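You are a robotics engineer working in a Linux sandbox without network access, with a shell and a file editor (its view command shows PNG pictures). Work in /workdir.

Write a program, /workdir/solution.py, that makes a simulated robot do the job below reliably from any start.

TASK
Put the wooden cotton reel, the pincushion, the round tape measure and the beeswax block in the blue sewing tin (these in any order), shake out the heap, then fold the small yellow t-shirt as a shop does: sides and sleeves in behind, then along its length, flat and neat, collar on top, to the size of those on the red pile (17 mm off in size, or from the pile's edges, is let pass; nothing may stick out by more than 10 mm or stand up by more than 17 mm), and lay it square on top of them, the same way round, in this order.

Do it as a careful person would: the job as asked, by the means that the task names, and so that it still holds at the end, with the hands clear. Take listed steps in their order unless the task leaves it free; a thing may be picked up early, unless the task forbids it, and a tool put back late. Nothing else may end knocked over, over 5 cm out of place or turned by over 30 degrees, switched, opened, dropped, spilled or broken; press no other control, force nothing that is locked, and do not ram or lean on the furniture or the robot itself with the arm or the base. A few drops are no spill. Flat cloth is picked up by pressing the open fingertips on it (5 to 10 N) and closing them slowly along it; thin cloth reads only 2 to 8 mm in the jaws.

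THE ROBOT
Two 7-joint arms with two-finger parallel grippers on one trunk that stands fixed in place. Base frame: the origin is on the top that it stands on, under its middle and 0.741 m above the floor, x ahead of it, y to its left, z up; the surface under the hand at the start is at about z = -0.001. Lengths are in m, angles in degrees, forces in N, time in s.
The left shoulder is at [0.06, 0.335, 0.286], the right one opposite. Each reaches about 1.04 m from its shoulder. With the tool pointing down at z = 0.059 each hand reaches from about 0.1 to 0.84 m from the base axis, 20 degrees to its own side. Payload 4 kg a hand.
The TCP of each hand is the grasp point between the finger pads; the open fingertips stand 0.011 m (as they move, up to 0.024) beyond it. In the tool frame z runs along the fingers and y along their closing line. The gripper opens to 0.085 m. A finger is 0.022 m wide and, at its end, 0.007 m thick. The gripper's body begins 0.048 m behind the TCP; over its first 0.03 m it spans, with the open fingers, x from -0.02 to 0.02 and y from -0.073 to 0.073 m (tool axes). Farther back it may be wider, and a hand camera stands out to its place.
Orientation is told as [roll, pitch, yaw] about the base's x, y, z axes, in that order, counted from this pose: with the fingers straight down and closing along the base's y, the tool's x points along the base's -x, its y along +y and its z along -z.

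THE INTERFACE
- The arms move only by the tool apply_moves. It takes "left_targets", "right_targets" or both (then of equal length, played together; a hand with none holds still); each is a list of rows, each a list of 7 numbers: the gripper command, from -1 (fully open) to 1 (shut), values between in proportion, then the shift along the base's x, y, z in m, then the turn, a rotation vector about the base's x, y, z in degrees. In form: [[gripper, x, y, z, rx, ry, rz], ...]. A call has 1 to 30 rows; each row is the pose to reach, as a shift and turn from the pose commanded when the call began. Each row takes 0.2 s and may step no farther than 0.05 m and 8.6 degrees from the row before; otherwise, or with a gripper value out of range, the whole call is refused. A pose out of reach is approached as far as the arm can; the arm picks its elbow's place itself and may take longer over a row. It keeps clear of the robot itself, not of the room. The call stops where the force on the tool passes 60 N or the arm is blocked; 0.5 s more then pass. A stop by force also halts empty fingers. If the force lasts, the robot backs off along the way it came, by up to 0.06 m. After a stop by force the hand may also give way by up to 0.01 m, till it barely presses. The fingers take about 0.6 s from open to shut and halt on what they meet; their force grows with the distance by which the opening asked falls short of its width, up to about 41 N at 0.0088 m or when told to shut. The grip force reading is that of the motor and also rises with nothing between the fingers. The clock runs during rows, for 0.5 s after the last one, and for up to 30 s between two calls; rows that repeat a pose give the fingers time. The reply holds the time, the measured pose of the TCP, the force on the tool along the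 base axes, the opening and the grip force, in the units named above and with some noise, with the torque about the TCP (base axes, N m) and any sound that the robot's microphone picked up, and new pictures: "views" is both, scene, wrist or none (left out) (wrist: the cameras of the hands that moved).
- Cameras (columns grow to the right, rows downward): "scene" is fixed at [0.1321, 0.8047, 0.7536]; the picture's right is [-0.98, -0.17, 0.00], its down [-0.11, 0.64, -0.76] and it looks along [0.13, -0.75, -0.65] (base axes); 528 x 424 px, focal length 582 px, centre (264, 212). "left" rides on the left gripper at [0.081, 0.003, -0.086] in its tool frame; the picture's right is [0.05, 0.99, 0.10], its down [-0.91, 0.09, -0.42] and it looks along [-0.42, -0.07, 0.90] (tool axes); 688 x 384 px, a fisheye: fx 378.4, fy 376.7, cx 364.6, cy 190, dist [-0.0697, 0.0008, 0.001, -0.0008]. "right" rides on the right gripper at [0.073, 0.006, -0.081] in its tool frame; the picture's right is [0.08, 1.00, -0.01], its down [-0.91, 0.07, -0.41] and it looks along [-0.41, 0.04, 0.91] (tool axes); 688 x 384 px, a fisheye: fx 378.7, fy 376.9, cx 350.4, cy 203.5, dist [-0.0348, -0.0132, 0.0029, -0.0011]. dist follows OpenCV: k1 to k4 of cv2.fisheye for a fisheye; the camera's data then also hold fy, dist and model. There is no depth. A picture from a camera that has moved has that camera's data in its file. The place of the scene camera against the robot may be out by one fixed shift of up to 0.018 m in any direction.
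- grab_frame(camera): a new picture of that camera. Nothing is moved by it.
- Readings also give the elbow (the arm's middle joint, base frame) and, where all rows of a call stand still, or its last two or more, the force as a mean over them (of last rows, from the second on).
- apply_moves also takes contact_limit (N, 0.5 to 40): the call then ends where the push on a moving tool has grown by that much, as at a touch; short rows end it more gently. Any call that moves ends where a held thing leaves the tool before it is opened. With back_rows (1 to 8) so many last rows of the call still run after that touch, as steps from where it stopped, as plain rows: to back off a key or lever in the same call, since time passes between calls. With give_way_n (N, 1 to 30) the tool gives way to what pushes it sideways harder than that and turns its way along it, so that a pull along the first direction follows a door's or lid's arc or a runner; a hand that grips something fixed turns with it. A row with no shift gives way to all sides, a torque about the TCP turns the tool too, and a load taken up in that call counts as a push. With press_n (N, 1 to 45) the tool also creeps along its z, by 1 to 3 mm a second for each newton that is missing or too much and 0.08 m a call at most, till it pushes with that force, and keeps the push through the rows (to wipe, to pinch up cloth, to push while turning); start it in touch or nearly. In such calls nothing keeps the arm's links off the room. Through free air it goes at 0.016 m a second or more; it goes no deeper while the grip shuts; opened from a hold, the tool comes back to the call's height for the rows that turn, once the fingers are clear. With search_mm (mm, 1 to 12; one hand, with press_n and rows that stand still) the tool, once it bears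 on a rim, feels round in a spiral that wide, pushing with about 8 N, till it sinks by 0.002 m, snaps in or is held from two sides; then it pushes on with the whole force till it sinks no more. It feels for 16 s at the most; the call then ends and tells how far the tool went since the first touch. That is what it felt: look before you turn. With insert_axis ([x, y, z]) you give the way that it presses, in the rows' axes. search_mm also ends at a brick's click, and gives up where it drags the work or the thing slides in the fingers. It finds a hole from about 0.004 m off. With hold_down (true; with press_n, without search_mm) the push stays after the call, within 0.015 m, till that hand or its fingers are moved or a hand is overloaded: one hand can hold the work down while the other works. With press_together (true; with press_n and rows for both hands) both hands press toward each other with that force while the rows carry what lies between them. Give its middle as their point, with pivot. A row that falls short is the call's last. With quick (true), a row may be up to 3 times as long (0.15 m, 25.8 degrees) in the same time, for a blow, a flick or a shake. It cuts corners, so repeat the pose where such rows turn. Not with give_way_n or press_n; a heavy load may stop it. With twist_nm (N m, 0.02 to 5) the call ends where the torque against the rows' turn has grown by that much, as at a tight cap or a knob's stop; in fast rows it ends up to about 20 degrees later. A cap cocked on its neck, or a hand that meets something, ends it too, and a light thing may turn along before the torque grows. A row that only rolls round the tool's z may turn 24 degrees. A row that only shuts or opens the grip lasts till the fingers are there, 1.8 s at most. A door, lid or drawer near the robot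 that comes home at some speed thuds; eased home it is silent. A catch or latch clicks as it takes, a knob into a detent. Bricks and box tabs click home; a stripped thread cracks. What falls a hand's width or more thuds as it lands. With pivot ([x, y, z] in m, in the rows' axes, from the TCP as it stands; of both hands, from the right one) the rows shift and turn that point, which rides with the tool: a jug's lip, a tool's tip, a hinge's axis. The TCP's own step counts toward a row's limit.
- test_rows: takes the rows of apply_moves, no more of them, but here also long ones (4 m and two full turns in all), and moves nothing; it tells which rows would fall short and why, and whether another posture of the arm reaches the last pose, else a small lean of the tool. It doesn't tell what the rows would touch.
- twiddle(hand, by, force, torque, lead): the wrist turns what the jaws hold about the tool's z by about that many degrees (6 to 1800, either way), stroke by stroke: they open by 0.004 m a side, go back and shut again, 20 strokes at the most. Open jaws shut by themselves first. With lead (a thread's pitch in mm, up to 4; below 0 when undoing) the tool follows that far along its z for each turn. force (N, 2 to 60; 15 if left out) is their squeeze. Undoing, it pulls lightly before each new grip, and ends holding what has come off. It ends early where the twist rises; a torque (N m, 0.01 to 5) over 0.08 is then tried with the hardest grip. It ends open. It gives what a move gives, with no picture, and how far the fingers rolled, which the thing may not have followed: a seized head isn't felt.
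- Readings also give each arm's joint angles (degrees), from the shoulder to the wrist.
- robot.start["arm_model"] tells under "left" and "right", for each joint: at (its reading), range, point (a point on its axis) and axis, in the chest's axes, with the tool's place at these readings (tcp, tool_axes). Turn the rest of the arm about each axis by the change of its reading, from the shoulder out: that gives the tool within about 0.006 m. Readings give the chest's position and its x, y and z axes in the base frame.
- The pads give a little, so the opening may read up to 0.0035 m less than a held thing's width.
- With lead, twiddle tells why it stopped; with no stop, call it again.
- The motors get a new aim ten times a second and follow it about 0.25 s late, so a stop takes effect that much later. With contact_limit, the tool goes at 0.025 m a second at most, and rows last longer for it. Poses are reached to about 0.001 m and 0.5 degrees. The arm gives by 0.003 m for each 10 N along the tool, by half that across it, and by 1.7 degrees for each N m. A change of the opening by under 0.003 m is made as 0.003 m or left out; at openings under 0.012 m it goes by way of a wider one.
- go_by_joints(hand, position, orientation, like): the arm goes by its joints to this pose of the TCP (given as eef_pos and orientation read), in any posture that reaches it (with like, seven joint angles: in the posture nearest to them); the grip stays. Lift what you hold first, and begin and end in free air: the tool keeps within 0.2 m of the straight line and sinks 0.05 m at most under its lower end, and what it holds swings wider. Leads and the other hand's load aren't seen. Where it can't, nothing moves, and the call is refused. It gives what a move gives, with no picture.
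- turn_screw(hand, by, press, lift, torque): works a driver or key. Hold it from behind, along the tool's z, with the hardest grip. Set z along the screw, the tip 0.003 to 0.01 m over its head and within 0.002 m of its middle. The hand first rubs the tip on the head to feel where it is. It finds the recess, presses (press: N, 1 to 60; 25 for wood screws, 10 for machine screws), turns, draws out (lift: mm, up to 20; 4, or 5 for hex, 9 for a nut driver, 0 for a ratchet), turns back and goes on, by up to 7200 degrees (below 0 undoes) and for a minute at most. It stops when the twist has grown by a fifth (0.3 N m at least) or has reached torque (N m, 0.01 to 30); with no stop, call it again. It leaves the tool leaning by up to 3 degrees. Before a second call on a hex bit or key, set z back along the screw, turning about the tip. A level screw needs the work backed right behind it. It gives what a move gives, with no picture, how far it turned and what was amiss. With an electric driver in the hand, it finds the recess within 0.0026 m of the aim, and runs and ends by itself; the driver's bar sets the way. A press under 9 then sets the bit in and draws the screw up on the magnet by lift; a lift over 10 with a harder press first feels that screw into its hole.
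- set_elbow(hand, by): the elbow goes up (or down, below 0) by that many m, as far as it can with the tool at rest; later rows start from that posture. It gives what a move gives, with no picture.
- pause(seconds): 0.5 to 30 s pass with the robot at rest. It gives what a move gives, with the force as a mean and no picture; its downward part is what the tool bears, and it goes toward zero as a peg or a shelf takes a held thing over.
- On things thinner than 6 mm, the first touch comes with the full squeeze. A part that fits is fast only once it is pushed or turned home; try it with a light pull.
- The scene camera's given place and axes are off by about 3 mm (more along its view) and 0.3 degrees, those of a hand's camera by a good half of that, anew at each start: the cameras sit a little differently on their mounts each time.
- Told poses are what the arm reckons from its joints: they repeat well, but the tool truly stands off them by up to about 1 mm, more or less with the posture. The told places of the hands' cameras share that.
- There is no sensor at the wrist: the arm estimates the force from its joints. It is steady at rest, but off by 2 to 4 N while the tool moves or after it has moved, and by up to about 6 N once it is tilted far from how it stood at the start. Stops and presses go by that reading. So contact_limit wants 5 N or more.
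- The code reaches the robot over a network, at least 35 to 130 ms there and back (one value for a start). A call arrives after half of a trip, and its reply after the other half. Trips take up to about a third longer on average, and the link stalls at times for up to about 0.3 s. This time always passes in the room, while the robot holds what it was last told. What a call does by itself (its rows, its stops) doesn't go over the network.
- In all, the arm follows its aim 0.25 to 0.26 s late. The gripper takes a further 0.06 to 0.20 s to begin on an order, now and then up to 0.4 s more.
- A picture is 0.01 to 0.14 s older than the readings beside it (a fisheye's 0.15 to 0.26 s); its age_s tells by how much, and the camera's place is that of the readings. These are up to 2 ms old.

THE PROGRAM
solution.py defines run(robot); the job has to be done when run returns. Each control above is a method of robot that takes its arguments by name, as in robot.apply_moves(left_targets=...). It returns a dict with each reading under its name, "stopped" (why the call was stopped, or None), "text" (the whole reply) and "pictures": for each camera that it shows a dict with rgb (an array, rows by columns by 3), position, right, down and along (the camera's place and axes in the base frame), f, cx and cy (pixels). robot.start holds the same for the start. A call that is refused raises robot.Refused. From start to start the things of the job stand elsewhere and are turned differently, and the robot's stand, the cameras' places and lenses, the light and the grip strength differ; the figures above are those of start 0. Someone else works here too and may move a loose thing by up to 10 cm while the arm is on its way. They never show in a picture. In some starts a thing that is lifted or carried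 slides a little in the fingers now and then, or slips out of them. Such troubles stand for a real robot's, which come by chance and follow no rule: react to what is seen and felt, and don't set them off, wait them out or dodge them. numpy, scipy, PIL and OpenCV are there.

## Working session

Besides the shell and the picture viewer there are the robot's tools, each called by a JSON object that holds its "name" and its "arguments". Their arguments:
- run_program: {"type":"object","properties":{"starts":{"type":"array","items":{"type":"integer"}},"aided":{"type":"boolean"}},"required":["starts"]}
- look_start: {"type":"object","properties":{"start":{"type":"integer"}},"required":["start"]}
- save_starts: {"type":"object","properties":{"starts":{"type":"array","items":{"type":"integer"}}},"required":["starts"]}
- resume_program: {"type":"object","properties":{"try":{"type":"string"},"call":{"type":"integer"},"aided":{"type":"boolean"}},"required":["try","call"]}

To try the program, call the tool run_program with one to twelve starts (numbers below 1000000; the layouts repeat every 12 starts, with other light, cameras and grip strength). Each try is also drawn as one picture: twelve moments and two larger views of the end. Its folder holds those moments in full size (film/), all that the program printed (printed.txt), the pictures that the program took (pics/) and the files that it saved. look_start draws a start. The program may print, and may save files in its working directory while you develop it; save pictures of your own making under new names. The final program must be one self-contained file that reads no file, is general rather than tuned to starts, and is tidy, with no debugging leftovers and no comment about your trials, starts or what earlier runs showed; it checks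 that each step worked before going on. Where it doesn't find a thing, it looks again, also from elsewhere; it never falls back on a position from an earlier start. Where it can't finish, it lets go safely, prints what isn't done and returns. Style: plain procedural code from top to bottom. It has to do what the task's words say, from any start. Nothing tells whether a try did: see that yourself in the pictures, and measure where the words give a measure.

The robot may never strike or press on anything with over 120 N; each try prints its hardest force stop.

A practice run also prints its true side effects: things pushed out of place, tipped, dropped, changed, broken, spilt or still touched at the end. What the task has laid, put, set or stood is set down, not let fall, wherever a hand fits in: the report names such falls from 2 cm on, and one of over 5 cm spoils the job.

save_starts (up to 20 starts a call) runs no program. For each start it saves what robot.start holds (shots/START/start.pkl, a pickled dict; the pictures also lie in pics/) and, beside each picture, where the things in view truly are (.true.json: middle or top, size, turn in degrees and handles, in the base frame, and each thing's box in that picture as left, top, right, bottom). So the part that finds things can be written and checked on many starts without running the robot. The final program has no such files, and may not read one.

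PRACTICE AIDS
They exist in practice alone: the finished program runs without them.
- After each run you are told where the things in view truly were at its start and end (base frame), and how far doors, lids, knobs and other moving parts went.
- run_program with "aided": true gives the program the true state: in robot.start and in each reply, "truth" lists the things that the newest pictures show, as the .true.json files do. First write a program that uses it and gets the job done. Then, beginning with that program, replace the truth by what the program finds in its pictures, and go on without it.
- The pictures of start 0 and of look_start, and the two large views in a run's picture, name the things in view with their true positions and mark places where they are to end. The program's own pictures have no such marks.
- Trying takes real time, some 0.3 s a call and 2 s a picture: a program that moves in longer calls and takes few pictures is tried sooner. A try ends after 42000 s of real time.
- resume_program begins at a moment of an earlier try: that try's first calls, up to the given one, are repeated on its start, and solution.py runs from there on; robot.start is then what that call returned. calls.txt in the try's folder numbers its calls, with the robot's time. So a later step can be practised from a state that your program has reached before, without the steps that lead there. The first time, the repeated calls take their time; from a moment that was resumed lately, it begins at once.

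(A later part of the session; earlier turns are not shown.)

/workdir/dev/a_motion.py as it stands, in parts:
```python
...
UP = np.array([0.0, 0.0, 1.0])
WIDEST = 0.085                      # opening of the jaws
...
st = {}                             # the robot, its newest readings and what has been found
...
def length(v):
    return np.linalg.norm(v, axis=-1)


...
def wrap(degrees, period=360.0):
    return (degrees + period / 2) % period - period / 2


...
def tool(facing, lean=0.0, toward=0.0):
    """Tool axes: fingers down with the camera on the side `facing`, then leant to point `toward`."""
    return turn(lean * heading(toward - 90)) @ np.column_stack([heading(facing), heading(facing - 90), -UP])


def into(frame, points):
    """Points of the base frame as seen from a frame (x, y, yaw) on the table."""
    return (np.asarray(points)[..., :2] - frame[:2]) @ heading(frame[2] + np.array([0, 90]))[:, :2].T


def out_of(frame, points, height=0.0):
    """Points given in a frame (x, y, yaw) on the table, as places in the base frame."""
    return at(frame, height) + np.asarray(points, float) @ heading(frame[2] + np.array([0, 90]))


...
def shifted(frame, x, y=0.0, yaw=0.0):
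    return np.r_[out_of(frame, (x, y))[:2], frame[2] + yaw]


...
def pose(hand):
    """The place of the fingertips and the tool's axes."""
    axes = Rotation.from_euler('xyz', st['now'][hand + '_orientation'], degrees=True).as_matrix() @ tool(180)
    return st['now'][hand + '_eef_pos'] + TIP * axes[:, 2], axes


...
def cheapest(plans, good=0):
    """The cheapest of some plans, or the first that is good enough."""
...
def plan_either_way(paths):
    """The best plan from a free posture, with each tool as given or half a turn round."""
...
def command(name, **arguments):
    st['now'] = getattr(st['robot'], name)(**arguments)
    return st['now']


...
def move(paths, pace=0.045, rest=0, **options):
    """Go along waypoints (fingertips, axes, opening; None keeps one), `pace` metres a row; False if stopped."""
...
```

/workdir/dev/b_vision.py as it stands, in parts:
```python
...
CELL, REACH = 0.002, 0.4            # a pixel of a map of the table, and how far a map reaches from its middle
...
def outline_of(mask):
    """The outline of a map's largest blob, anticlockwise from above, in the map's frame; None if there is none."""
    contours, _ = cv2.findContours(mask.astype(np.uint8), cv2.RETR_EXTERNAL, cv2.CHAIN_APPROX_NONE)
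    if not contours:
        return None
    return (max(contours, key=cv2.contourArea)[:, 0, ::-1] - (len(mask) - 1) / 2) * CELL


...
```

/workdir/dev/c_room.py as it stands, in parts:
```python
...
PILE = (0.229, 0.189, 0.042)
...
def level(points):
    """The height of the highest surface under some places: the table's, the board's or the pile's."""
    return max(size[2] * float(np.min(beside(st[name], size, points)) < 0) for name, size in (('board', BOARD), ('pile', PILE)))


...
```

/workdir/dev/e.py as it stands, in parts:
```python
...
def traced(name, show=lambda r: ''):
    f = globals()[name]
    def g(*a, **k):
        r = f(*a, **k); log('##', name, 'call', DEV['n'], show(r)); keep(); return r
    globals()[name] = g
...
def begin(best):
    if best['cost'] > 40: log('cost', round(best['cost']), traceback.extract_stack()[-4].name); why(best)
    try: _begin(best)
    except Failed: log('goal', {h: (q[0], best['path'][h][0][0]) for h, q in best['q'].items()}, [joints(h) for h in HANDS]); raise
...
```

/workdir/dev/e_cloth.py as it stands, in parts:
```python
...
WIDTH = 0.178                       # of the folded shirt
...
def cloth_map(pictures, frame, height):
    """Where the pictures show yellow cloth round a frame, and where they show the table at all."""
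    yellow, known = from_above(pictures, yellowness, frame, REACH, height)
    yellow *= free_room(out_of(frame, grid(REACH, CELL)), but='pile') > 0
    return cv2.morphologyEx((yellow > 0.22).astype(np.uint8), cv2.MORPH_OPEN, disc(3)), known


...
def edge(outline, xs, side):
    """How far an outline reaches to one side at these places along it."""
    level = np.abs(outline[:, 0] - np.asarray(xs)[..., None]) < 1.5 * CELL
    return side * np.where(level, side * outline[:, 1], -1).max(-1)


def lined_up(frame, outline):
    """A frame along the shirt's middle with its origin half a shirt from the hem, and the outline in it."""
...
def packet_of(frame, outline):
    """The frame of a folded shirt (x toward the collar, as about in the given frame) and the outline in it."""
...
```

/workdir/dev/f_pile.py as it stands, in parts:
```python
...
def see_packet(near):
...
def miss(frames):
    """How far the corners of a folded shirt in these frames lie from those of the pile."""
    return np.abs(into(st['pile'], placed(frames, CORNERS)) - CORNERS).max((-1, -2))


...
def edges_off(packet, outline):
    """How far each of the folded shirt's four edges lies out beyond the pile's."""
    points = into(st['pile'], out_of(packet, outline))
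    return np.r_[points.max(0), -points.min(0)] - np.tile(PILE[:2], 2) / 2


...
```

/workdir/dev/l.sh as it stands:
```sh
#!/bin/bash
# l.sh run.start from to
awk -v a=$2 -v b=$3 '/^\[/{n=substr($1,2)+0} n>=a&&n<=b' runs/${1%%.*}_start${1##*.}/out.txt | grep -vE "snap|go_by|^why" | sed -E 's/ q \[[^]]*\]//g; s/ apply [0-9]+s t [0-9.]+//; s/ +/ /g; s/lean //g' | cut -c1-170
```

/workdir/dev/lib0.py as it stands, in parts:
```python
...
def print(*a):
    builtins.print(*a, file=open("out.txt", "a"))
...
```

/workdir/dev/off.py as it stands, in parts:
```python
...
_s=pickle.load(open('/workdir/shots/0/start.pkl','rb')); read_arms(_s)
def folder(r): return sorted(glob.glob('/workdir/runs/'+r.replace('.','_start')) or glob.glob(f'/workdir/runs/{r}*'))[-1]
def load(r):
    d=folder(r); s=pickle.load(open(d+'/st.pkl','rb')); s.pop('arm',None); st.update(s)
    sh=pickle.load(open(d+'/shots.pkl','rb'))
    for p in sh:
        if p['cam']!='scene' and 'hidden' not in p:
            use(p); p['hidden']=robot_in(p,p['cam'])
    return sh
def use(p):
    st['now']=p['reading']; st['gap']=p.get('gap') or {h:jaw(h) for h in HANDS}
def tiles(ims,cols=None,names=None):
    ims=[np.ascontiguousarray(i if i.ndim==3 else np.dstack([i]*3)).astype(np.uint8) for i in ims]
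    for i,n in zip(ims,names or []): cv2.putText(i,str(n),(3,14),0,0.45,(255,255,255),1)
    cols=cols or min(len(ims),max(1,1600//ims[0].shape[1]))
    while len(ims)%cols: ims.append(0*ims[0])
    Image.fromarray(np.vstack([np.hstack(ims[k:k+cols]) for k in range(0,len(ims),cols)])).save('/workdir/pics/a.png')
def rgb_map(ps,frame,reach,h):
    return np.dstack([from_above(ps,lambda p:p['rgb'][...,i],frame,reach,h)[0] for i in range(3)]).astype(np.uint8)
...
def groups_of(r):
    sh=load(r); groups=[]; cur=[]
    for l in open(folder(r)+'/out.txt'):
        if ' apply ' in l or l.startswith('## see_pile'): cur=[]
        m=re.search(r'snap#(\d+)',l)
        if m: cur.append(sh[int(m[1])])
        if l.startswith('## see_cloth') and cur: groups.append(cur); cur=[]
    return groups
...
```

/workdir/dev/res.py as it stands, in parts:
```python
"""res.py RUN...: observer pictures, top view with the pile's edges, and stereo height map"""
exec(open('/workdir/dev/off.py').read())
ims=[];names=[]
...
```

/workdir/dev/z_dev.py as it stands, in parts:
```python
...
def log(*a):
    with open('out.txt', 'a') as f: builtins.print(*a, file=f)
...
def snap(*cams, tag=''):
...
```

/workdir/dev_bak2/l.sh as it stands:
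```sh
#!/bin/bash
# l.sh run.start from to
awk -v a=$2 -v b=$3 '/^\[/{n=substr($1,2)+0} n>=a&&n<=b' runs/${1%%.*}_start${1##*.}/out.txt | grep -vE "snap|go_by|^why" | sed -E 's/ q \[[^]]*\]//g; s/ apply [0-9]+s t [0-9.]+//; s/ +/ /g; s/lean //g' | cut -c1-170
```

```bash
cd /workdir && python3 dev/sc.py 0.28 0.68 c8 :3 031.{0,1,2,3,4,5,6,7,8,9,10,11} 032.{0,2,4,5,6,7,9,11,28,31} && for r in 031_start{0,1,2,3,4,5,6,7,8,9,10,11} 032_start{0,2,4,5,6,7,9,11,28,31}; do echo -n "$r "; awk '/## see_cloth/{n++} n==3 && / apply /{k++; if(k==2||k==3) print}' runs/$r/out.txt | sed -E 's/ q \[[^]]*\]//g; s/ apply [0-9]+s t [0-9.]+ [+0-9.]+//; s/F \[[^]]*\]//g; s/ +/ /g; s/lean //g; s/\[[- 0-9.]{9,}\]//g' | tr '\n' ' '; echo; done
```

```text
031_start0 [106] | l  8 gap 0.003 | r  16 gap 0.003  [107] | l  0 gap 0.003 | r  1 gap 0.003  
031_start1 [115] | l  8 gap 0.0035 | r  25 gap 0.0029  [116] | l  1 gap 0.0024 | r  1 gap 0.0029  
031_start2 
031_start3 [116] | l  1 gap 0.0029 | r  25 gap 0.0036  [117] | l  0 gap 0.0029 | r  0 gap 0.0031  
031_start4 [116] | l  0 gap 0.004 | r  16 gap 0.0025  [117] | l  8 gap 0.0025 | r  1 gap 0.0025  
031_start5 [111] | l  0 gap 0.0044 | r  0 gap 0.0024  [112] | l  0 gap 0.004 | r  0 gap 0.0024  
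031_start6 
031_start7 
031_start8 [105] | l  0 gap 0.0036 | r  16 gap 0.0021  [106] | l  1 gap 0.0031 | r  0 gap 0.0021  
031_start9 
031_start10 [120] | l  8 gap 0.0024 | r  1 gap 0.0019  [121] | l  0 gap 0.0024 | r  0 gap 0.0019  
031_start11 [128] | l  25 gap 0.0023 | r  1 gap 0.0023  [129] | l  0 gap 0.0023 | r  1 gap 0.0023  
032_start0 [109] | l  8 gap 0.0022 | r  16 gap 0.003  [110] | l  0 gap 0.0022 | r  1 gap 0.003  
032_start2 [130] | l  8 gap 0.0023 | r  16 gap 0.0026  [131] | l  8 gap 0.0023 | r  0 gap 0.0026  
032_start4 [118] | l  0 gap 0.004 | r  25 gap 0.0025  [119] | l  8 gap 0.0028 | r  0 gap 0.0025  
032_start5 [111] | l  0 gap 0.0024 | r  1 gap 0.0052  [112] | l  0 gap 0.0024 | r  1 gap 0.0048  
032_start6 [102] | l  8 gap 0.0055 | r  0 gap 0.0027  [103] | l  0 gap 0.0032 | r  0 gap 0.0027  
032_start7 [118] | l  35 gap 0.0023 | r  1 gap 0.0027  [119] | l  0 gap 0.0023 | r  1 gap 0.0027  
032_start9 [116] | l  25 gap 0.0024 | r  16 gap 0.0029  [117] | l  28 gap 0.0024 | r  0 gap 0.0029  
032_start11 [120] | l  25 gap 0.0023 | r  1 gap 0.0023  [121] | l  0 gap 0.0023 | r  1 gap 0.0023  
032_start28 [113] | l  0 gap 0.0022 | r  25 gap 0.0019  [114] | l  8 gap 0.0022 | r  0 gap 0.0019  
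032_start31 [132] | l  35 gap 0.0021 | r  16 gap 0.0029  [133] | l  0 gap 0.0021 | r  0 gap 0.0025  
```

View /workdir/pics/a.png

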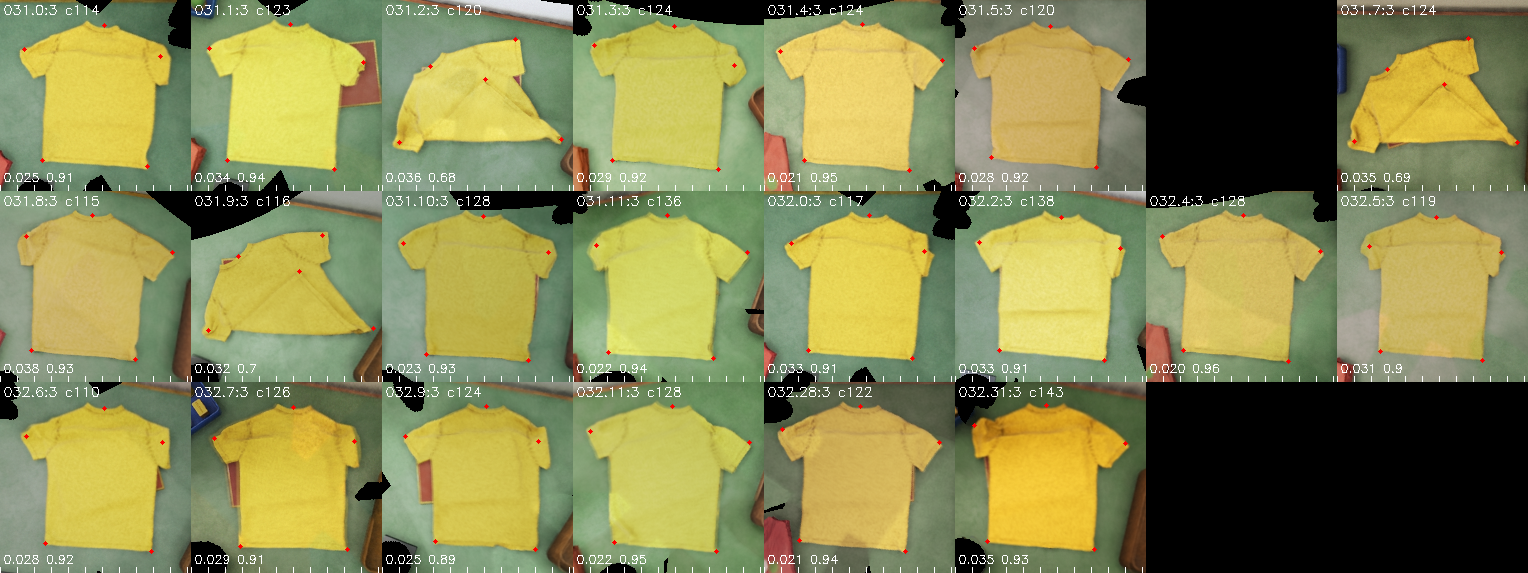

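```bash
cd /workdir && cat > dev/sf.py <<'E'
"""sf.py RUN.START...: side fold errors (outward +) at hem, middle, chest, shoulder"""
exec(open('/workdir/dev/off.py').read())
for r in sys.argv[1:]:
    gs=groups_of(r); calls=[int(l.split()[3]) for l in open(folder(r)+'/out.txt') if l.startswith('## spread')]
    for c in calls:
        k=[g[-1]['call'] for g in gs].index(c)
        def ol(ps,f,h): use(ps[-1]); st['cloth'],_=cloth_map(ps,f,h); return outline_of(st['cloth'])
        f,o=lined_up(st['place'],ol(gs[k],st['place'],0.004)); s=f"{r:7} land {(into(st['place'],f)*1000).round().astype(int)} {f[2]-st['place'][2]:.0f} cuffs {-o[:,1].min():.3f} {o[:,1].max():.3f}"
        xs=np.array([-0.17,-0.05,0.06,0.15]); line=-WIDTH/2
        with contextlib.suppress(IndexError):
            for j,side in ((1,-1),(2,1)):
                o=ol(gs[k+j],f,0.01); s+=f" | {(side*(edge(o,xs,side)-line)*1000).round().astype(int)}"; line=np.median(edge(o,np.linspace(-0.17,0.13,13),side))+WIDTH
            s+=f" w {((edge(o,xs,1)-edge(o,xs,-1))*1000).round().astype(int)}"
            n=shifted(f,-0.13,0,180); p,o=packet_of(n,ol(gs[k+3],n,level(n)+0.012)); s+=f" packet {(np.ptp(o,axis=0)*1000).round().astype(int)}"
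        print(s)
E
python3 dev/sf.py 031.{0,1,2,3,4,5,7,8,9,10,11} 032.{0,2,4,5,6,7,9,11,28,31}
```

```text
031.0   land [ 11 -16] -6 cuffs 0.196 0.255 | [ -3 -85 -89  -1] | [-92 -88 -90 -94] w [176  90  84 180] packet [243 201]
031.1   land [ 8 -9] -4 cuffs 0.169 0.243 | [-7 -5 -5 -1] | [ -6  -6 -10 -10] w [176 176 172 176] packet [240 194]
031.3   land [20 -4] -4 cuffs 0.223 0.243 | [  -3  -91 -105   -3] | [-60 -50 -56 -68] w [164  86  66 158] packet [228 188]
031.4   land [ 3 -8] -5 cuffs 0.239 0.259 | [-37 -27 -11  11] | [ 52  54 106 100] w [218 230 302 320] packet [450 357]
031.5   land [ 14 -13] -2 cuffs 0.243 0.230 | [-3  1 -1 -1] | [-4 -2 -2 -6] w [172 178 176 176] packet [238 196]
031.7   land [ 0 -7] -1 cuffs 0.249 0.237 | [  9  -1  -9 -11] | [ 2  0 -2 -4] w [192 178 170 164] packet [241 199]
031.8   land [10  5] -2 cuffs 0.252 0.210 | [  -5 -101  -85   -5] | [ -6  -2  -6 -10] w [174  84  96 174] packet [434 269]
031.8   land [ 21 -18] -2 cuffs 0.227 0.228 | [  -3 -123 -107   -9] | [-78 -66 -70 -80] w [180  70  82 174] packet [221 197]
031.10  land [18 75] 32 cuffs 0.324 0.168 | [  1  15 155  67] | [ 120   32  -54 -132] w [216 142 202  34] packet [256 234]
031.11  land [ 0 -5] -4 cuffs 0.245 0.230 | [-1 -1 -1  3] | [2 4 4 2] w [176 180 180 178] packet [250 201]
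032.0   land [ 12 -15] -3 cuffs 0.200 0.245 | [ 1 13 21 17] | [ 0  6  2 -6] w [158 174 178 178] packet [229 192]
032.2   land [24 -7] -3 cuffs 0.202 0.243 | [ 5 17 13 27] | [ 86  90 138 128] w [252 270 314 314] packet [196  98]
032.4   land [ 3 -4] -5 cuffs 0.241 0.250 | [ 21 -13 -15   3] | [-20 -14 -12 -14] w [196 170 176 184] packet [221 215]
032.5   land [-11  68] 34 cuffs 0.317 0.166 | [-13 -21 183 101] | [ -14  -30 -126 -206] w [140 114 230  70] packet [257 233]
032.6   land [ 16 -13] -4 cuffs 0.200 0.250 | [  -1   -1 -101  -21] | [-44 -50 -52 -56] w [186 182  78 154] packet [246 198]
032.7   land [  2 -20] 1 cuffs 0.205 0.238 | [-13  -1   7  -1] | [  2   2  -4 -10] w [168 180 180 176] packet [237 191]
032.9   land [ 16 -26] 0 cuffs 0.192 0.242 | [-1  5  5 -1] | [ 70  78 130 136] w [238 252 300 298] packet [153 147]
032.11  land [ 2 -6] -2 cuffs 0.248 0.240 | [-1  3 -1  3] | [-8  2 -2 -6] w [166 180 176 176] packet [253 194]
032.28  land [ 3 -5] -4 cuffs 0.242 0.245 | [15  7  1  1] | [ 72  72 122 120] w [258 248 290 294] packet [321 232]
032.31  land [-2  8] -1 cuffs 0.256 0.218 | [-1 -5 -9 -3] | [-4  0  0  0] w [180 182 182 188] packet [212 222]
```

```bash
cd /workdir && sed -i "s/s.pop('arm',None); st.update(s)/s.pop('arm',None); s['boxes'].pop('tin',None); st.update(s)/" dev/off.py && python3 dev/sf.py 031.{0,1,2,3,5,8,9,10} 032.{5,6} && python3 dev/sc.py 0.25 0.75 c8 031.{0,1,3,5}:5,6 031.{10,11}:5,6 032.{0,5,6,7,11,31}:5,6
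```

```text
031.0   land [ 11 -16] -6 cuffs 0.196 0.255 | [-3 -3 -5 -1] | [-10  -6  -8 -12] w [176 182 182 180] packet [243 196]
031.1   land [ 8 -9] -4 cuffs 0.228 0.243 | [-7 -5 -5 -1] | [ -6  -6 -10 -10] w [176 176 172 176] packet [240 194]
031.3   land [20 -4] -4 cuffs 0.223 0.243 | [-3 -3 -5 -3] | [-14  -4 -10 -22] w [164 178 170 158] packet [232 185]
031.5   land [ 14 -13] -2 cuffs 0.243 0.230 | [-3  1 -1 -1] | [-4 -2 -2 -6] w [172 178 176 176] packet [238 196]
031.8   land [10  5] -2 cuffs 0.252 0.210 | [-5 -3 -5 -5] | [ 0  4  0 -4] w [174 184 182 174] packet [430 190]
031.8   land [ 21 -18] -2 cuffs 0.227 0.228 | [-3 -5 -9 -9] | [-2 10  6 -4] w [180 192 186 174] packet [212 199]
031.10  land [  3 -18] -4 cuffs 0.214 0.258 | [-1  3 -1 -3] | [ 6  2  0 -4] w [178 180 180 178] packet [208 202]
032.5   land [11 -8] -4 cuffs 0.201 0.226 | [-7  7 11 15] | [  0  -2  -6 -10] w [164 180 178 180] packet [229 196]
032.6   land [ 16 -13] -4 cuffs 0.200 0.250 | [-1 -1 -3 -7] | [ 6  0 -2 -6] w [186 182 178 176] packet [249 200]
```

View /workdir/pics/a.png

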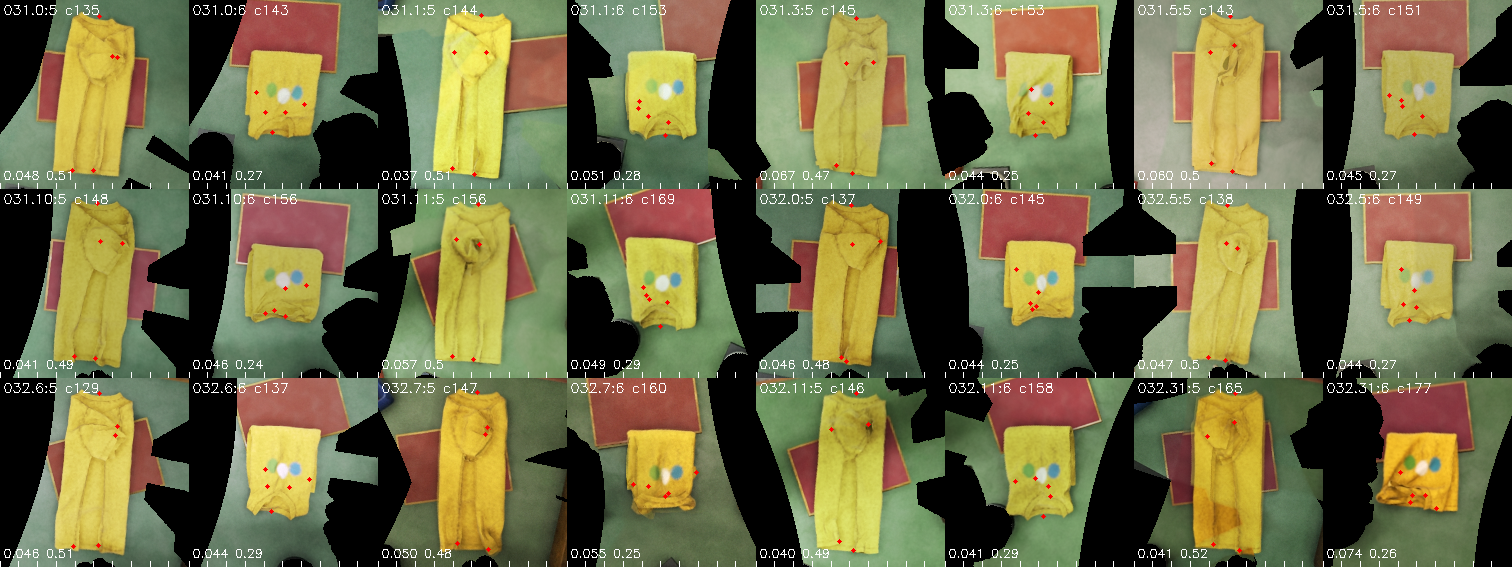

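```bash
cd /workdir && python3 dev/res.py 032.5 032.6 032.7 && cp pics/a.png pics/b.png && python3 dev/sc.py 0.2 1.28 c6 032.0:7,8,9 032.5:7,8,9 032.6:7,8 032.4:7 032.7:7 032.11:7 032.31:7 && python3 -c "
from PIL import Image
a=Image.open('pics/a.png');b=Image.open('pics/b.png');c=Image.new('RGB',(max(a.width,b.width),a.height+b.height));c.paste(b,(0,0));c.paste(a,(0,b.height));c.save('pics/a.png')"
```

```text
032.5 extent [-0.16 -0.16] [0.049 0.1  ] H med/90/max [0.018 0.028 0.034] [np.float64(0.041)]
032.6 extent [-0.155 -0.104] [0.095 0.092] H med/90/max [0.018 0.026 0.064] [np.float64(0.036)]
032.7 extent [-0.16  -0.114] [0.075 0.091] H med/90/max [0.016 0.028 0.066] [np.float64(0.033)]
```

View /workdir/pics/a.png

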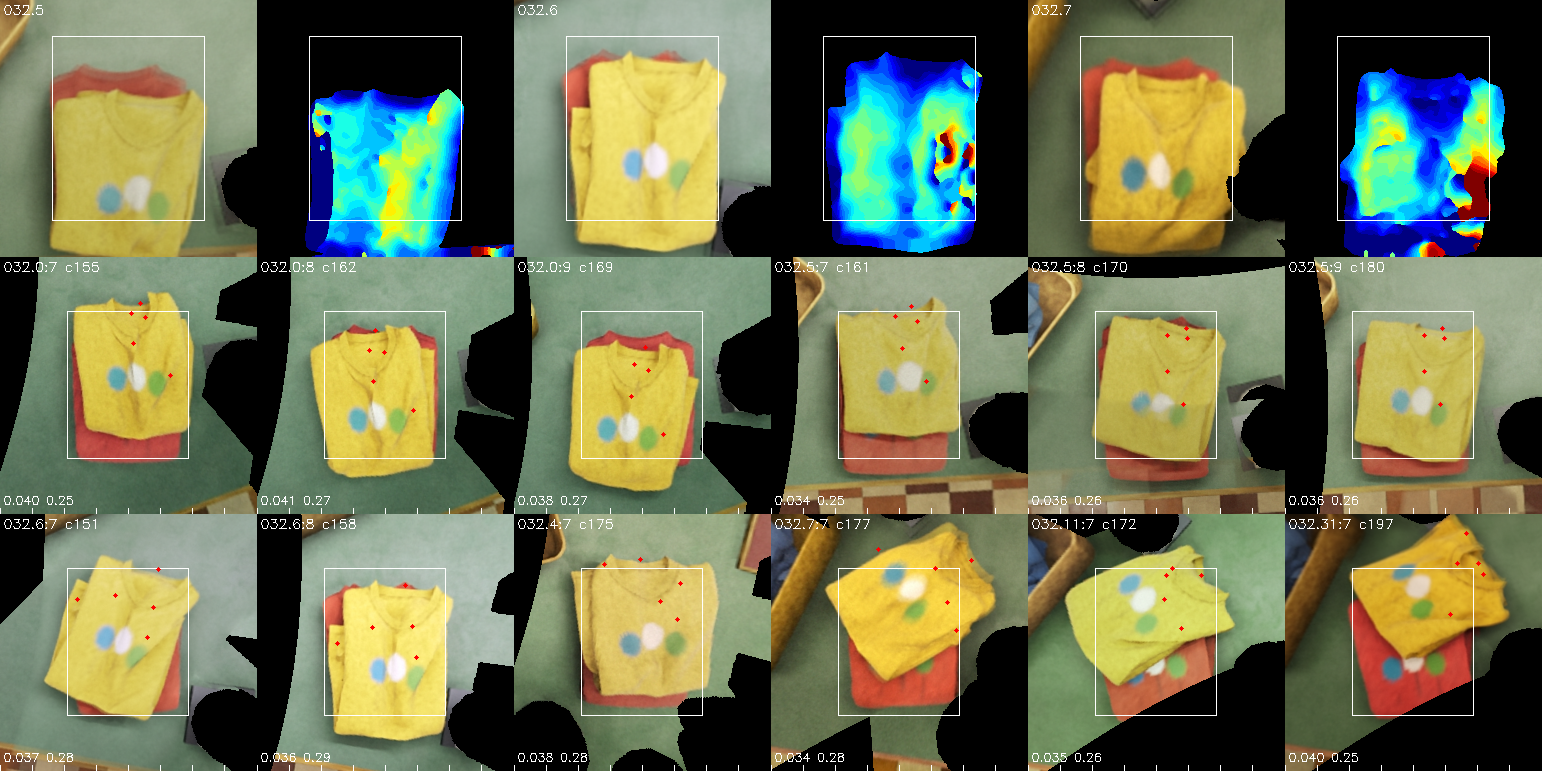

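```bash
cd /workdir && ls -t dev/old; for r in 019 020 021 022 024 025 026 027 028; do d=runs/${r}_start68; echo "== $r $(ls $d | tr '\n' ' ') $(wc -l < $d/out.txt)"; grep -oE "snap#[0-9]+ (left|right|scene) [a-zA-Z0-9_]+ " $d/out.txt | awk '{print $3}' | uniq | tr '\n' ' '; echo; done
```

```text
e028.py
e026.py
e024.py
e022.py
e018.py
e015.py
e.py
pre.py
z_exp.py
z_dev.py
a_motion.py
== 019 calls.txt film film.png out.txt pics printed.txt shots.pkl solution.py st.pkl  25

== 020 calls.txt film film.png out.txt pics printed.txt shots.pkl solution.py st.pkl  25

== 021 calls.txt film film.png out.txt pics printed.txt shots.pkl solution.py st.pkl  35

== 022 calls.txt film film.png out.txt pics printed.txt shots.pkl solution.py st.pkl  49

== 024 calls.txt film film.png out.txt pics printed.txt shots.pkl solution.py st.pkl  41

== 025 calls.txt film film.png out.txt pics printed.txt shots.pkl solution.py st.pkl  23

== 026 calls.txt film film.png out.txt pics printed.txt shots.pkl solution.py st.pkl  24

== 027 calls.txt film film.png out.txt pics printed.txt shots.pkl solution.py st.pkl  44

== 028 calls.txt film film.png out.txt pics printed.txt shots.pkl solution.py st.pkl  42
```

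```bash
cd /workdir && for r in 021 022 024 025 026 027 028; do d=runs/${r}_start68; echo "== $r"; awk '/^def main/{p=1} /^KEYS/{p=0} p' $d/solution.py | cut -c1-210 | head -14; done
```

```text
== 021
def main():
    layout(8, -0.0052); st['pile'] = np.array([0.273, 0.348, -25]); st['place'] = st['pile']
    frame = np.array([0.31, 0.0, A + 180])
    move({'right': [(pose('right')[0] + [0, -0.05, 0.0],)]})
    st['tin'] = np.array([0.68, 0.309, 166]); park = np.r_[T(1.22, 0.12)[:2], 166 + 80]; move_tin(park)
    st['boxes']['tin'] = (park, (0.17, 0.14, 0.046))
    packet = np.array([0.308, -0.007, 168.2])
    drag(packet, -0.113, 0.02, 0.10)
    measure(st['pile'])
if 'DRY' in globals():
    def see_cloth(frame, points, height=0, **options):
        log('views', len(view(points, **options))); return outline_of(filled(np.array([[-115, -95], [115, -95], [115, 95], [-115, 95]]) / 1000, 0.4))

== 022
def main():
    layout(8, -0.0052); st['pile'] = np.array([0.273, 0.348, -25]); st['place'] = st['pile']
    frame = np.array([0.31, 0.0, A + 180])
    move({'right': [(pose('right')[0] + [0, -0.05, 0.0],)]})
    st['tin'] = np.array([0.68, 0.309, 166]); park = np.r_[T(1.22, 0.12)[:2], 166 + 80]; move_tin(park)
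    st['boxes']['tin'] = (park, (0.17, 0.14, 0.046))
    packet = np.array([0.308, -0.007, 168.2])
    drag(packet, -0.113, 0.02, 0.10)
    packet, o = packet_of(st['pile'], see_cloth(st['pile'], patch(st['pile'], (-0.13, -0.14), (0.13, 0.12), 0.05), 0.052, heights=(0.38, 0.45), most=1))
    log('packet', packet, o.min(0), o.max(0))
    observe(out_of(st['pile'], (0, 0), 0.04), np.vstack([arm_balls('left', joints('left')), arm_balls('left', joints('left')) - [0, 0, 0.15, 0]]))
    slide(packet, st['pile'], 0.0, 5, 0.042)
    measure(st['pile'])
if 'DRY' in globals():
== 024
def main():
    layout(8, -0.0052); st['pile'] = np.array([0.273, 0.348, -25]); st['place'] = st['pile']
    st['boxes']['tin'] = (np.array([0.68, 0.309, 166]), (0.17, 0.14, 0.046))
    move({'right': [(pose('right')[0] + [0, -0.05, 0.0],)]})
    drag(np.array([0.308, -0.007, 168.2]), -0.113, 0.02, 0.16)
    measure(st['pile'])

== 025
def main():
    layout(8, -0.0052); st['pile'] = np.array([0.273, 0.348, -25]); st['place'] = st['pile']
    st['boxes']['tin'] = (np.array([0.68, 0.309, 166]), (0.17, 0.14, 0.046))
    move({'right': [(pose('right')[0] + [0, -0.05, 0.0],)]})
    hang(np.array([0.308, -0.007, 168.2]), -0.113, 0.02, 0 if 'truth' in st['robot'].start or 'DRY' in globals() else 45)
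    measure(st['pile'])

== 026
def main():
    layout(8, -0.0052); st['pile'] = np.array([0.273, 0.348, -25]); st['place'] = st['pile']
    st['boxes']['tin'] = (np.array([0.68, 0.309, 166]), (0.17, 0.14, 0.046))
    move({'right': [(pose('right')[0] + [0, -0.05, 0.0],)]})
    hang(np.array([0.308, -0.007, 168.2]), -0.113, 0.02, 0 if 'truth' in st['robot'].start or 'DRY' in globals() else 45)
    measure(st['pile'])

== 027
def main():
    layout(8, -0.0052); st['pile'] = pile = np.array([0.273, 0.348, -25]); st['place'] = st['pile']
    move({'right': [(pose('right')[0] + [0, -0.05, 0.0],)]})
    st['tin'] = np.array([0.68, 0.309, 166]); park = np.r_[T(1.27, 0.12)[:2], 166 + 80]; move_tin(park)
    st['boxes']['tin'] = (park, (0.17, 0.14, 0.046))
    best = plan_transfer(np.array([0.308, -0.007, 168.2]), -0.113, (0,) if 'truth' in st['robot'].start or DRYA else (0.06,))
    log('cost', best['cost']); why(best); st['route'] = best['frames']
    observe(out_of(pile, (0.12, 0), 0.04), arm_balls('left', best['q']['left']).reshape(-1, 4))
    then = pinch(best)['left']
    for part in (then[:-13], then[-13:-8], then[-8:-6], then[-6:-4]):
        kept(move({'left': part}, pace=0.025)); snap('right')
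    kept(move({'left': then[-4:-2]}, pace=0.025))
    move({'left': [(None, None, 0.025)] + then[-2:]}, pace=0.02)
    for k in range(2):
== 028
def main():
    layout(8, -0.0052); st['pile'] = pile = np.array([0.273, 0.348, -25]); st['place'] = st['pile']
    move({'right': [(pose('right')[0] + [0, -0.05, 0.0],)]})
    st['tin'] = np.array([0.68, 0.309, 166]); park = np.r_[T(1.27, 0.12)[:2], 166 + 80]; move_tin(park)
    st['boxes']['tin'] = (park, (0.17, 0.14, 0.046))
    best = plan_transfer(np.array([0.308, -0.007, 168.2]), -0.113, (0,) if 'truth' in st['robot'].start or DRYA else (0.06,))
    log('cost', best['cost']); why(best); st['route'] = best['frames']
    observe(out_of(pile, (0.12, 0), 0.04), arm_balls('left', best['q']['left']).reshape(-1, 4))
    then = pinch(best)['left']
    for part in (then[:-13], then[-13:-8], then[-8:-6], then[-6:-4]):
        kept(move({'left': part}, pace=0.025)); snap('right')
    kept(move({'left': then[-4:-2]}, pace=0.025))
    move({'left': [(None, None, 0.025)] + then[-2:]}, pace=0.02)
    for k in range(2):
```

```bash
cd /workdir && python3 - <<'E'
exec(open('/workdir/dev/off.py').read())
ims=[];names=[]
for r in ('021','022','024','025','026','027','028'):
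    sh=[p for p in pickle.load(open(f'runs/{r}_start68/shots.pkl','rb')) if p['cam']!='scene']
    for i in np.linspace(0,len(sh)-1,5).round().astype(int):
        ims.append(cv2.resize(sh[i]['rgb'],(310,173),interpolation=cv2.INTER_AREA)); names.append(f'{r} {i}')
tiles(ims,5,names)
E
```

```text
(no output)
```

View /workdir/pics/a.png

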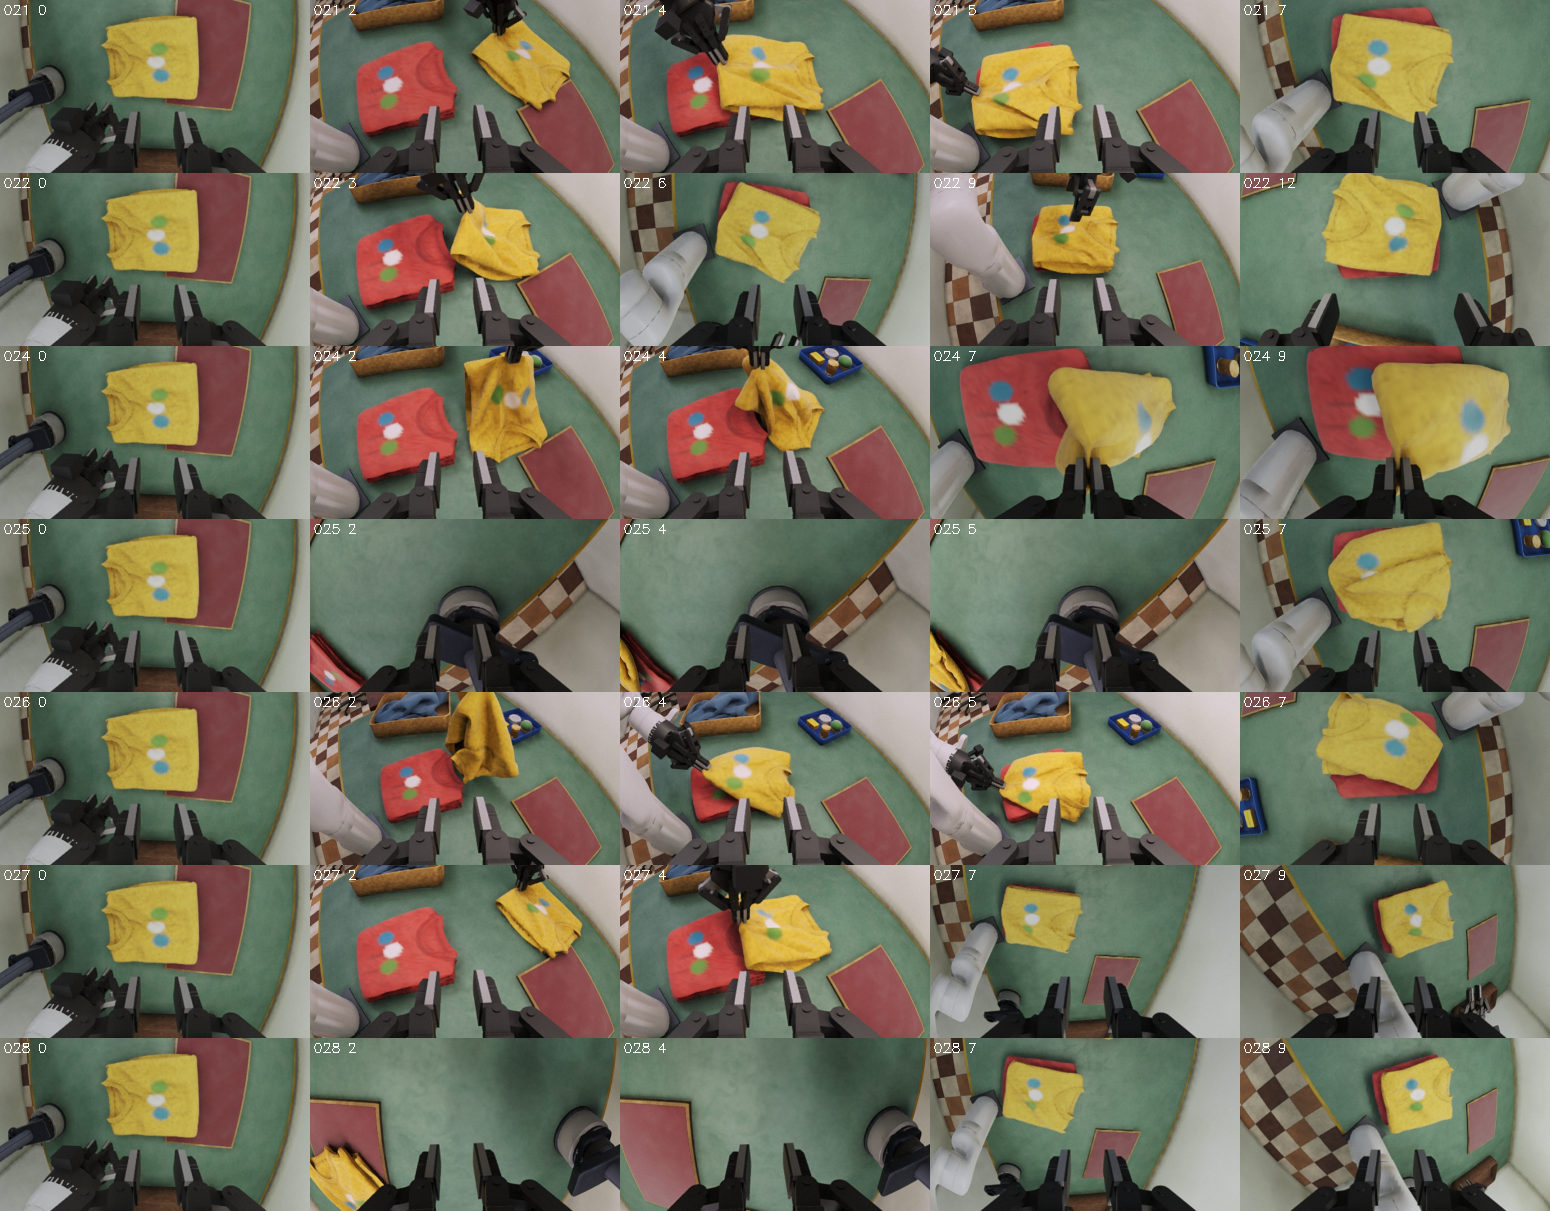

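```bash
cd /workdir && awk '/^def slide/{p=1} /^def main/{p=0} p' runs/022_start68/solution.py | head -22 | cut -c1-220; grep -E "packet" runs/022_start68/out.txt; dev/l.sh 022.68 28 50; python3 - <<'E'
import pickle
for i,p in enumerate(pickle.load(open('runs/022_start68/shots.pkl','rb'))):
    print(i,p['call'],p['cam'],[(t['centre'],t['yaw']) for t in p['truth'] or [] if 'red t' in t['name']],[(t['top_z'],t['neck']) for t in p['truth'] or [] if 'yellow' in t['name']])
E
```

```text
def slide(packet, goal, x, push, base):
    start, end = out_of(packet, (x, 0), base + 0.02), out_of(goal, (x, 0), base + 0.02)
    swing = wrap(goal[2] - packet[2]); st['gap']['left'] = WIDEST
    best = plan_either_way({'left': [(start + 0.1 * UP, tool(packet[2]), 25), (start, tool(packet[2]), -25), (end, tool(packet[2] + swing), -25)]}); log('cost', best['cost'])
    begin(best); move({'left': best['path']['left'][:-1]})
    d = end - start
    command('apply_moves', left_targets=[[-1, 0, 0, 0, 0, 0, 0]] * 8, press_n=push)
    snap('right')
    command('apply_moves', left_targets=[[-1, *(f * d), 0, 0, f * swing] for f in np.linspace(0.1, 1, 10)], press_n=push)
    snap('right')
    move({'left': [(pose('left')[0] + 0.1 * UP,)]}); snap('right', 'right')
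packet [  0.268   0.326 -36.173] [-0.116 -0.104] [0.108 0.097]
cost observer 1.8137073232816254 [0.7 0.6]
cost 3.5692558381373263
[30] +1.6 | l [0.269 0.325 0.057] 16 gap 0.0853 F [-0.7, -0.3, -1.2]
[31] +2.2 | l [0.265 0.328 0.043] 16 gap 0.0853 F [1.0, 1.0, 0.0]
[33] +2.8 | l [0.266 0.35 0.035] 16 gap 0.0856 F [-1.9, -2.4, 4.8]
[35] +1.3 | l [0.266 0.351 0.133] 16 gap 0.0853 F [-0.6, -1.8, -1.9]
real total 301
0 1 left [([0.273, 0.348, 0.026], -115.0), ([0.271, 0.339, 0.005], -117.0)] [(0.042, [0.206, 0.008, -0.004])]
1 2 right [([0.273, 0.348, 0.026], -115.0), ([0.271, 0.339, 0.005], -117.0)] [(0.042, [0.206, 0.008, -0.004])]
2 18 right [([0.273, 0.348, 0.026], -115.0), ([0.271, 0.339, 0.005], -117.0)] [(0.047, [0.537, 0.093, 0.007])]
3 20 right [([0.273, 0.348, 0.026], -115.0), ([0.271, 0.339, 0.005], -117.0)] [(0.11, [0.529, 0.178, -0.004])]
4 22 right [([0.273, 0.348, 0.026], -115.0), ([0.271, 0.339, 0.005], -117.0)] [(0.096, [0.466, 0.219, -0.004])]
5 24 right [([0.27, 0.35, 0.025], -116.0), ([0.269, 0.339, 0.005], -117.0)] [(0.073, [0.349, 0.259, 0.037])]
6 27 left [([0.269, 0.351, 0.026], -115.0), ([0.268, 0.34, 0.005], -116.0)] [(0.072, [0.349, 0.261, 0.038])]
7 32 right [([0.269, 0.351, 0.026], -115.0), ([0.268, 0.34, 0.005], -116.0)] [(0.07, [0.347, 0.261, 0.038])]
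8 34 right [([0.269, 0.351, 0.026], -115.0), ([0.268, 0.34, 0.005], -116.0)] [(0.087, [0.352, 0.273, 0.045])]
9 36 right [([0.269, 0.351, 0.026], -115.0), ([0.268, 0.34, 0.005], -116.0)] [(0.076, [0.353, 0.273, 0.044])]
10 37 right [([0.269, 0.351, 0.026], -115.0), ([0.268, 0.34, 0.005], -116.0)] [(0.077, [0.353, 0.273, 0.044])]
11 39 left [([0.269, 0.351, 0.026], -115.0), ([0.268, 0.34, 0.005], -116.0)] [(0.077, [0.353, 0.273, 0.044])]
12 41 left [([0.269, 0.351, 0.026], -115.0), ([0.268, 0.34, 0.005], -116.0)] [(0.077, [0.353, 0.273, 0.044])]
```

```bash
cd /workdir && python3 - <<'E'
exec(open('/workdir/dev/off.py').read())
sh=load('022.68'); f=np.array([0.269,0.351,-25.]); CELL=0.001
ims=[]
for i in (6,11,12):
    im=np.ascontiguousarray(rgb_map([sh[i]],f,0.19,0.055)[::-1,::-1]); cv2.rectangle(im,(190-94,190-114),(190+94,190+114),(255,255,255)); ims.append(im)
for i in (7,8,9): ims.append(cv2.resize(sh[i]['rgb'][40:300,220:480],(381,381)))
tiles(ims,3)
E
```

```text
(no output)
```

View /workdir/pics/a.png

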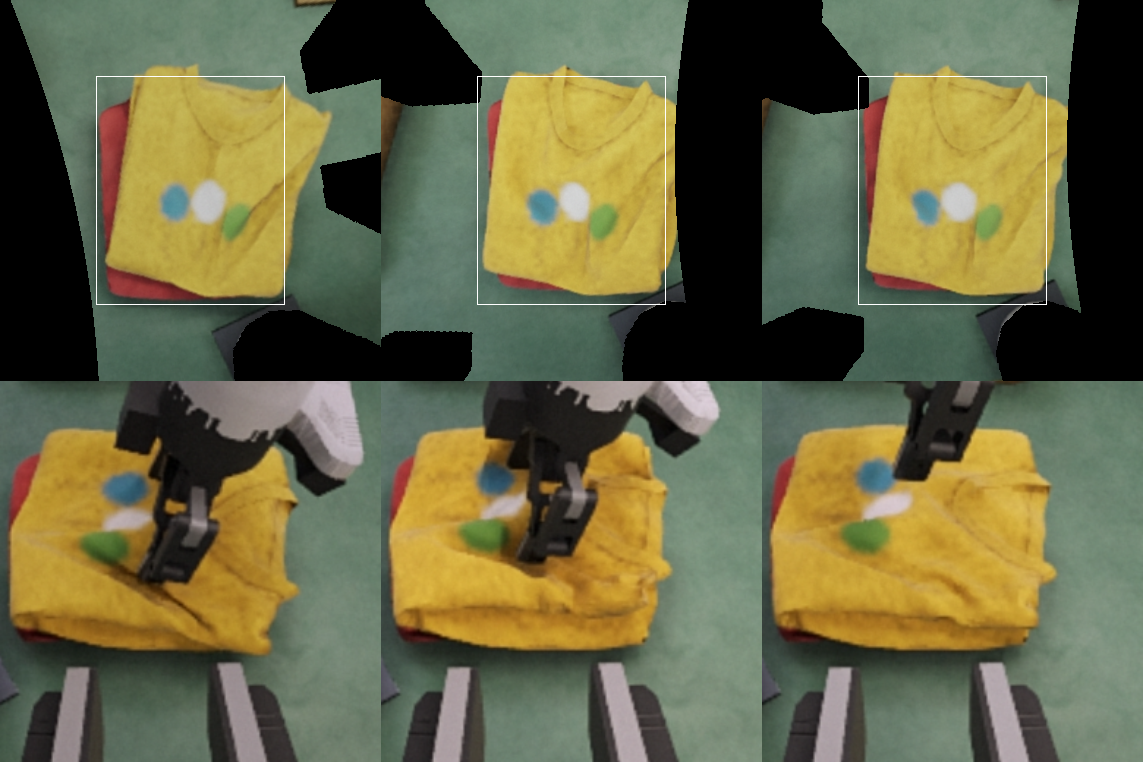

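```bash
cd /workdir && sed -n 175,180p runs/032_start7/calls.txt | cut -c1-150; grep -E "see_packet|see_pile" runs/032_start7/out.txt | cut -c1-200; cat > dev/embed.py <<'E'
"""embed.py RUN.START: python text that restores st"""
import pickle,sys,glob,numpy as np
s=pickle.load(open('/workdir/runs/'+sys.argv[1].replace('.','_start')+'/st.pkl','rb'))
s={k:s[k] for k in ('table','table_z','boxes','pile','board','tin','place','across')}
print('def restore():\n    from numpy import array\n    st.update('+repr(s).replace('\n',' ')+"); st['boxes']['pile'] = (st['pile'], PILE)")
E
python3 dev/embed.py 032.7 > /tmp/restore.py; cat > /tmp/x.py <<'E'
def slide(packet, goal, push=8, x=-0.02, closings=(90, 0, 45, -45)):
    start, end = out_of(packet, (x, 0), PILE[2] + 0.004), out_of(goal, (x, 0), PILE[2] + 0.004)
    swing = wrap(goal[2] - packet[2]); old, st['gap']['left'] = st['gap']['left'], WIDEST
    best = cheapest((plan_either_way({'left': [(start + 0.09 * UP, tool(a), 35), (start + 0.04 * UP, tool(a), -25), (start, tool(a), -16), (end, tool(a + swing), -16), (end + 0.09 * UP, tool(a + swing), 35)]})
                     for a in packet[2] + 90 + np.array(closings)), 30); log('cost', best['cost'])
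    st['gap']['left'] = old
    path = best['path']['left']
    begin(best); move({'left': [(*path[0], WIDEST), path[1], path[2]]})
    command('apply_moves', left_targets=[[-1, 0, 0, 0, 0, 0, 0]] * 8, press_n=push)
    snap('left')
    d = end - start; n = int(max(length(d) / 0.005, abs(swing) / 3, 4)); n = min(n, 28)
    command('apply_moves', left_targets=[[-1, *(f * d), 0, 0, f * swing] for f in [*np.linspace(1 / n, 1, n), 1]], press_n=push)
    snap('left')
    move({'left': [(pose('left')[0] + 0.03 * UP,), (*path[-1], 0.03)]})
def main():
    restore(); packet = np.array(PACKET)
    for k in range(3):
        slide(packet, st['pile'])
        packet, o = see_packet(st['pile'].copy())
traced('see_packet', lambda r: (r[0], r[1].min(0), r[1].max(0), round(miss(r[0]), 3), edges_off(*r))); traced('see_cloth')
def expect(true, trouble):
    if not true: log('## not:', trouble)
E
echo
```

```text
175 484.9 s grab_frame
176 488.8 s go_by_joints
177 488.8 s grab_frame
178 494.0 s go_by_joints
179 497.0 s go_by_joints
180 504.5 s go_by_joints
## see_pile call 74 [-0.114  0.149 48.218]
## see_packet call 160 (array([  0.245,  -0.091, 228.151]), array([-0.12 , -0.093]), array([0.117, 0.098]), np.float64(0.616), array([ 0.065, -0.429, -0.057,  0.431]))
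## see_pile call 165 [-0.11   0.148 48.105]
## see_packet call 177 (array([ -0.044,   0.179, 349.659]), array([-0.123, -0.105]), array([0.121, 0.094]), np.float64(0.203), array([ 0.074,  0.022, -0.054,  0.057]))
## see_packet call 186 (array([ -0.126,   0.174, 397.492]), array([-0.134, -0.105]), array([0.13 , 0.098]), np.float64(0.052), array([ 0.017,  0.045,  0.009, -0.016]))
## see_packet call 202 (array([ -0.124,   0.123, 401.994]), array([-0.126, -0.111]), array([0.122, 0.103]), np.float64(0.038), array([-0.02 ,  0.003,  0.039,  0.022]))
```

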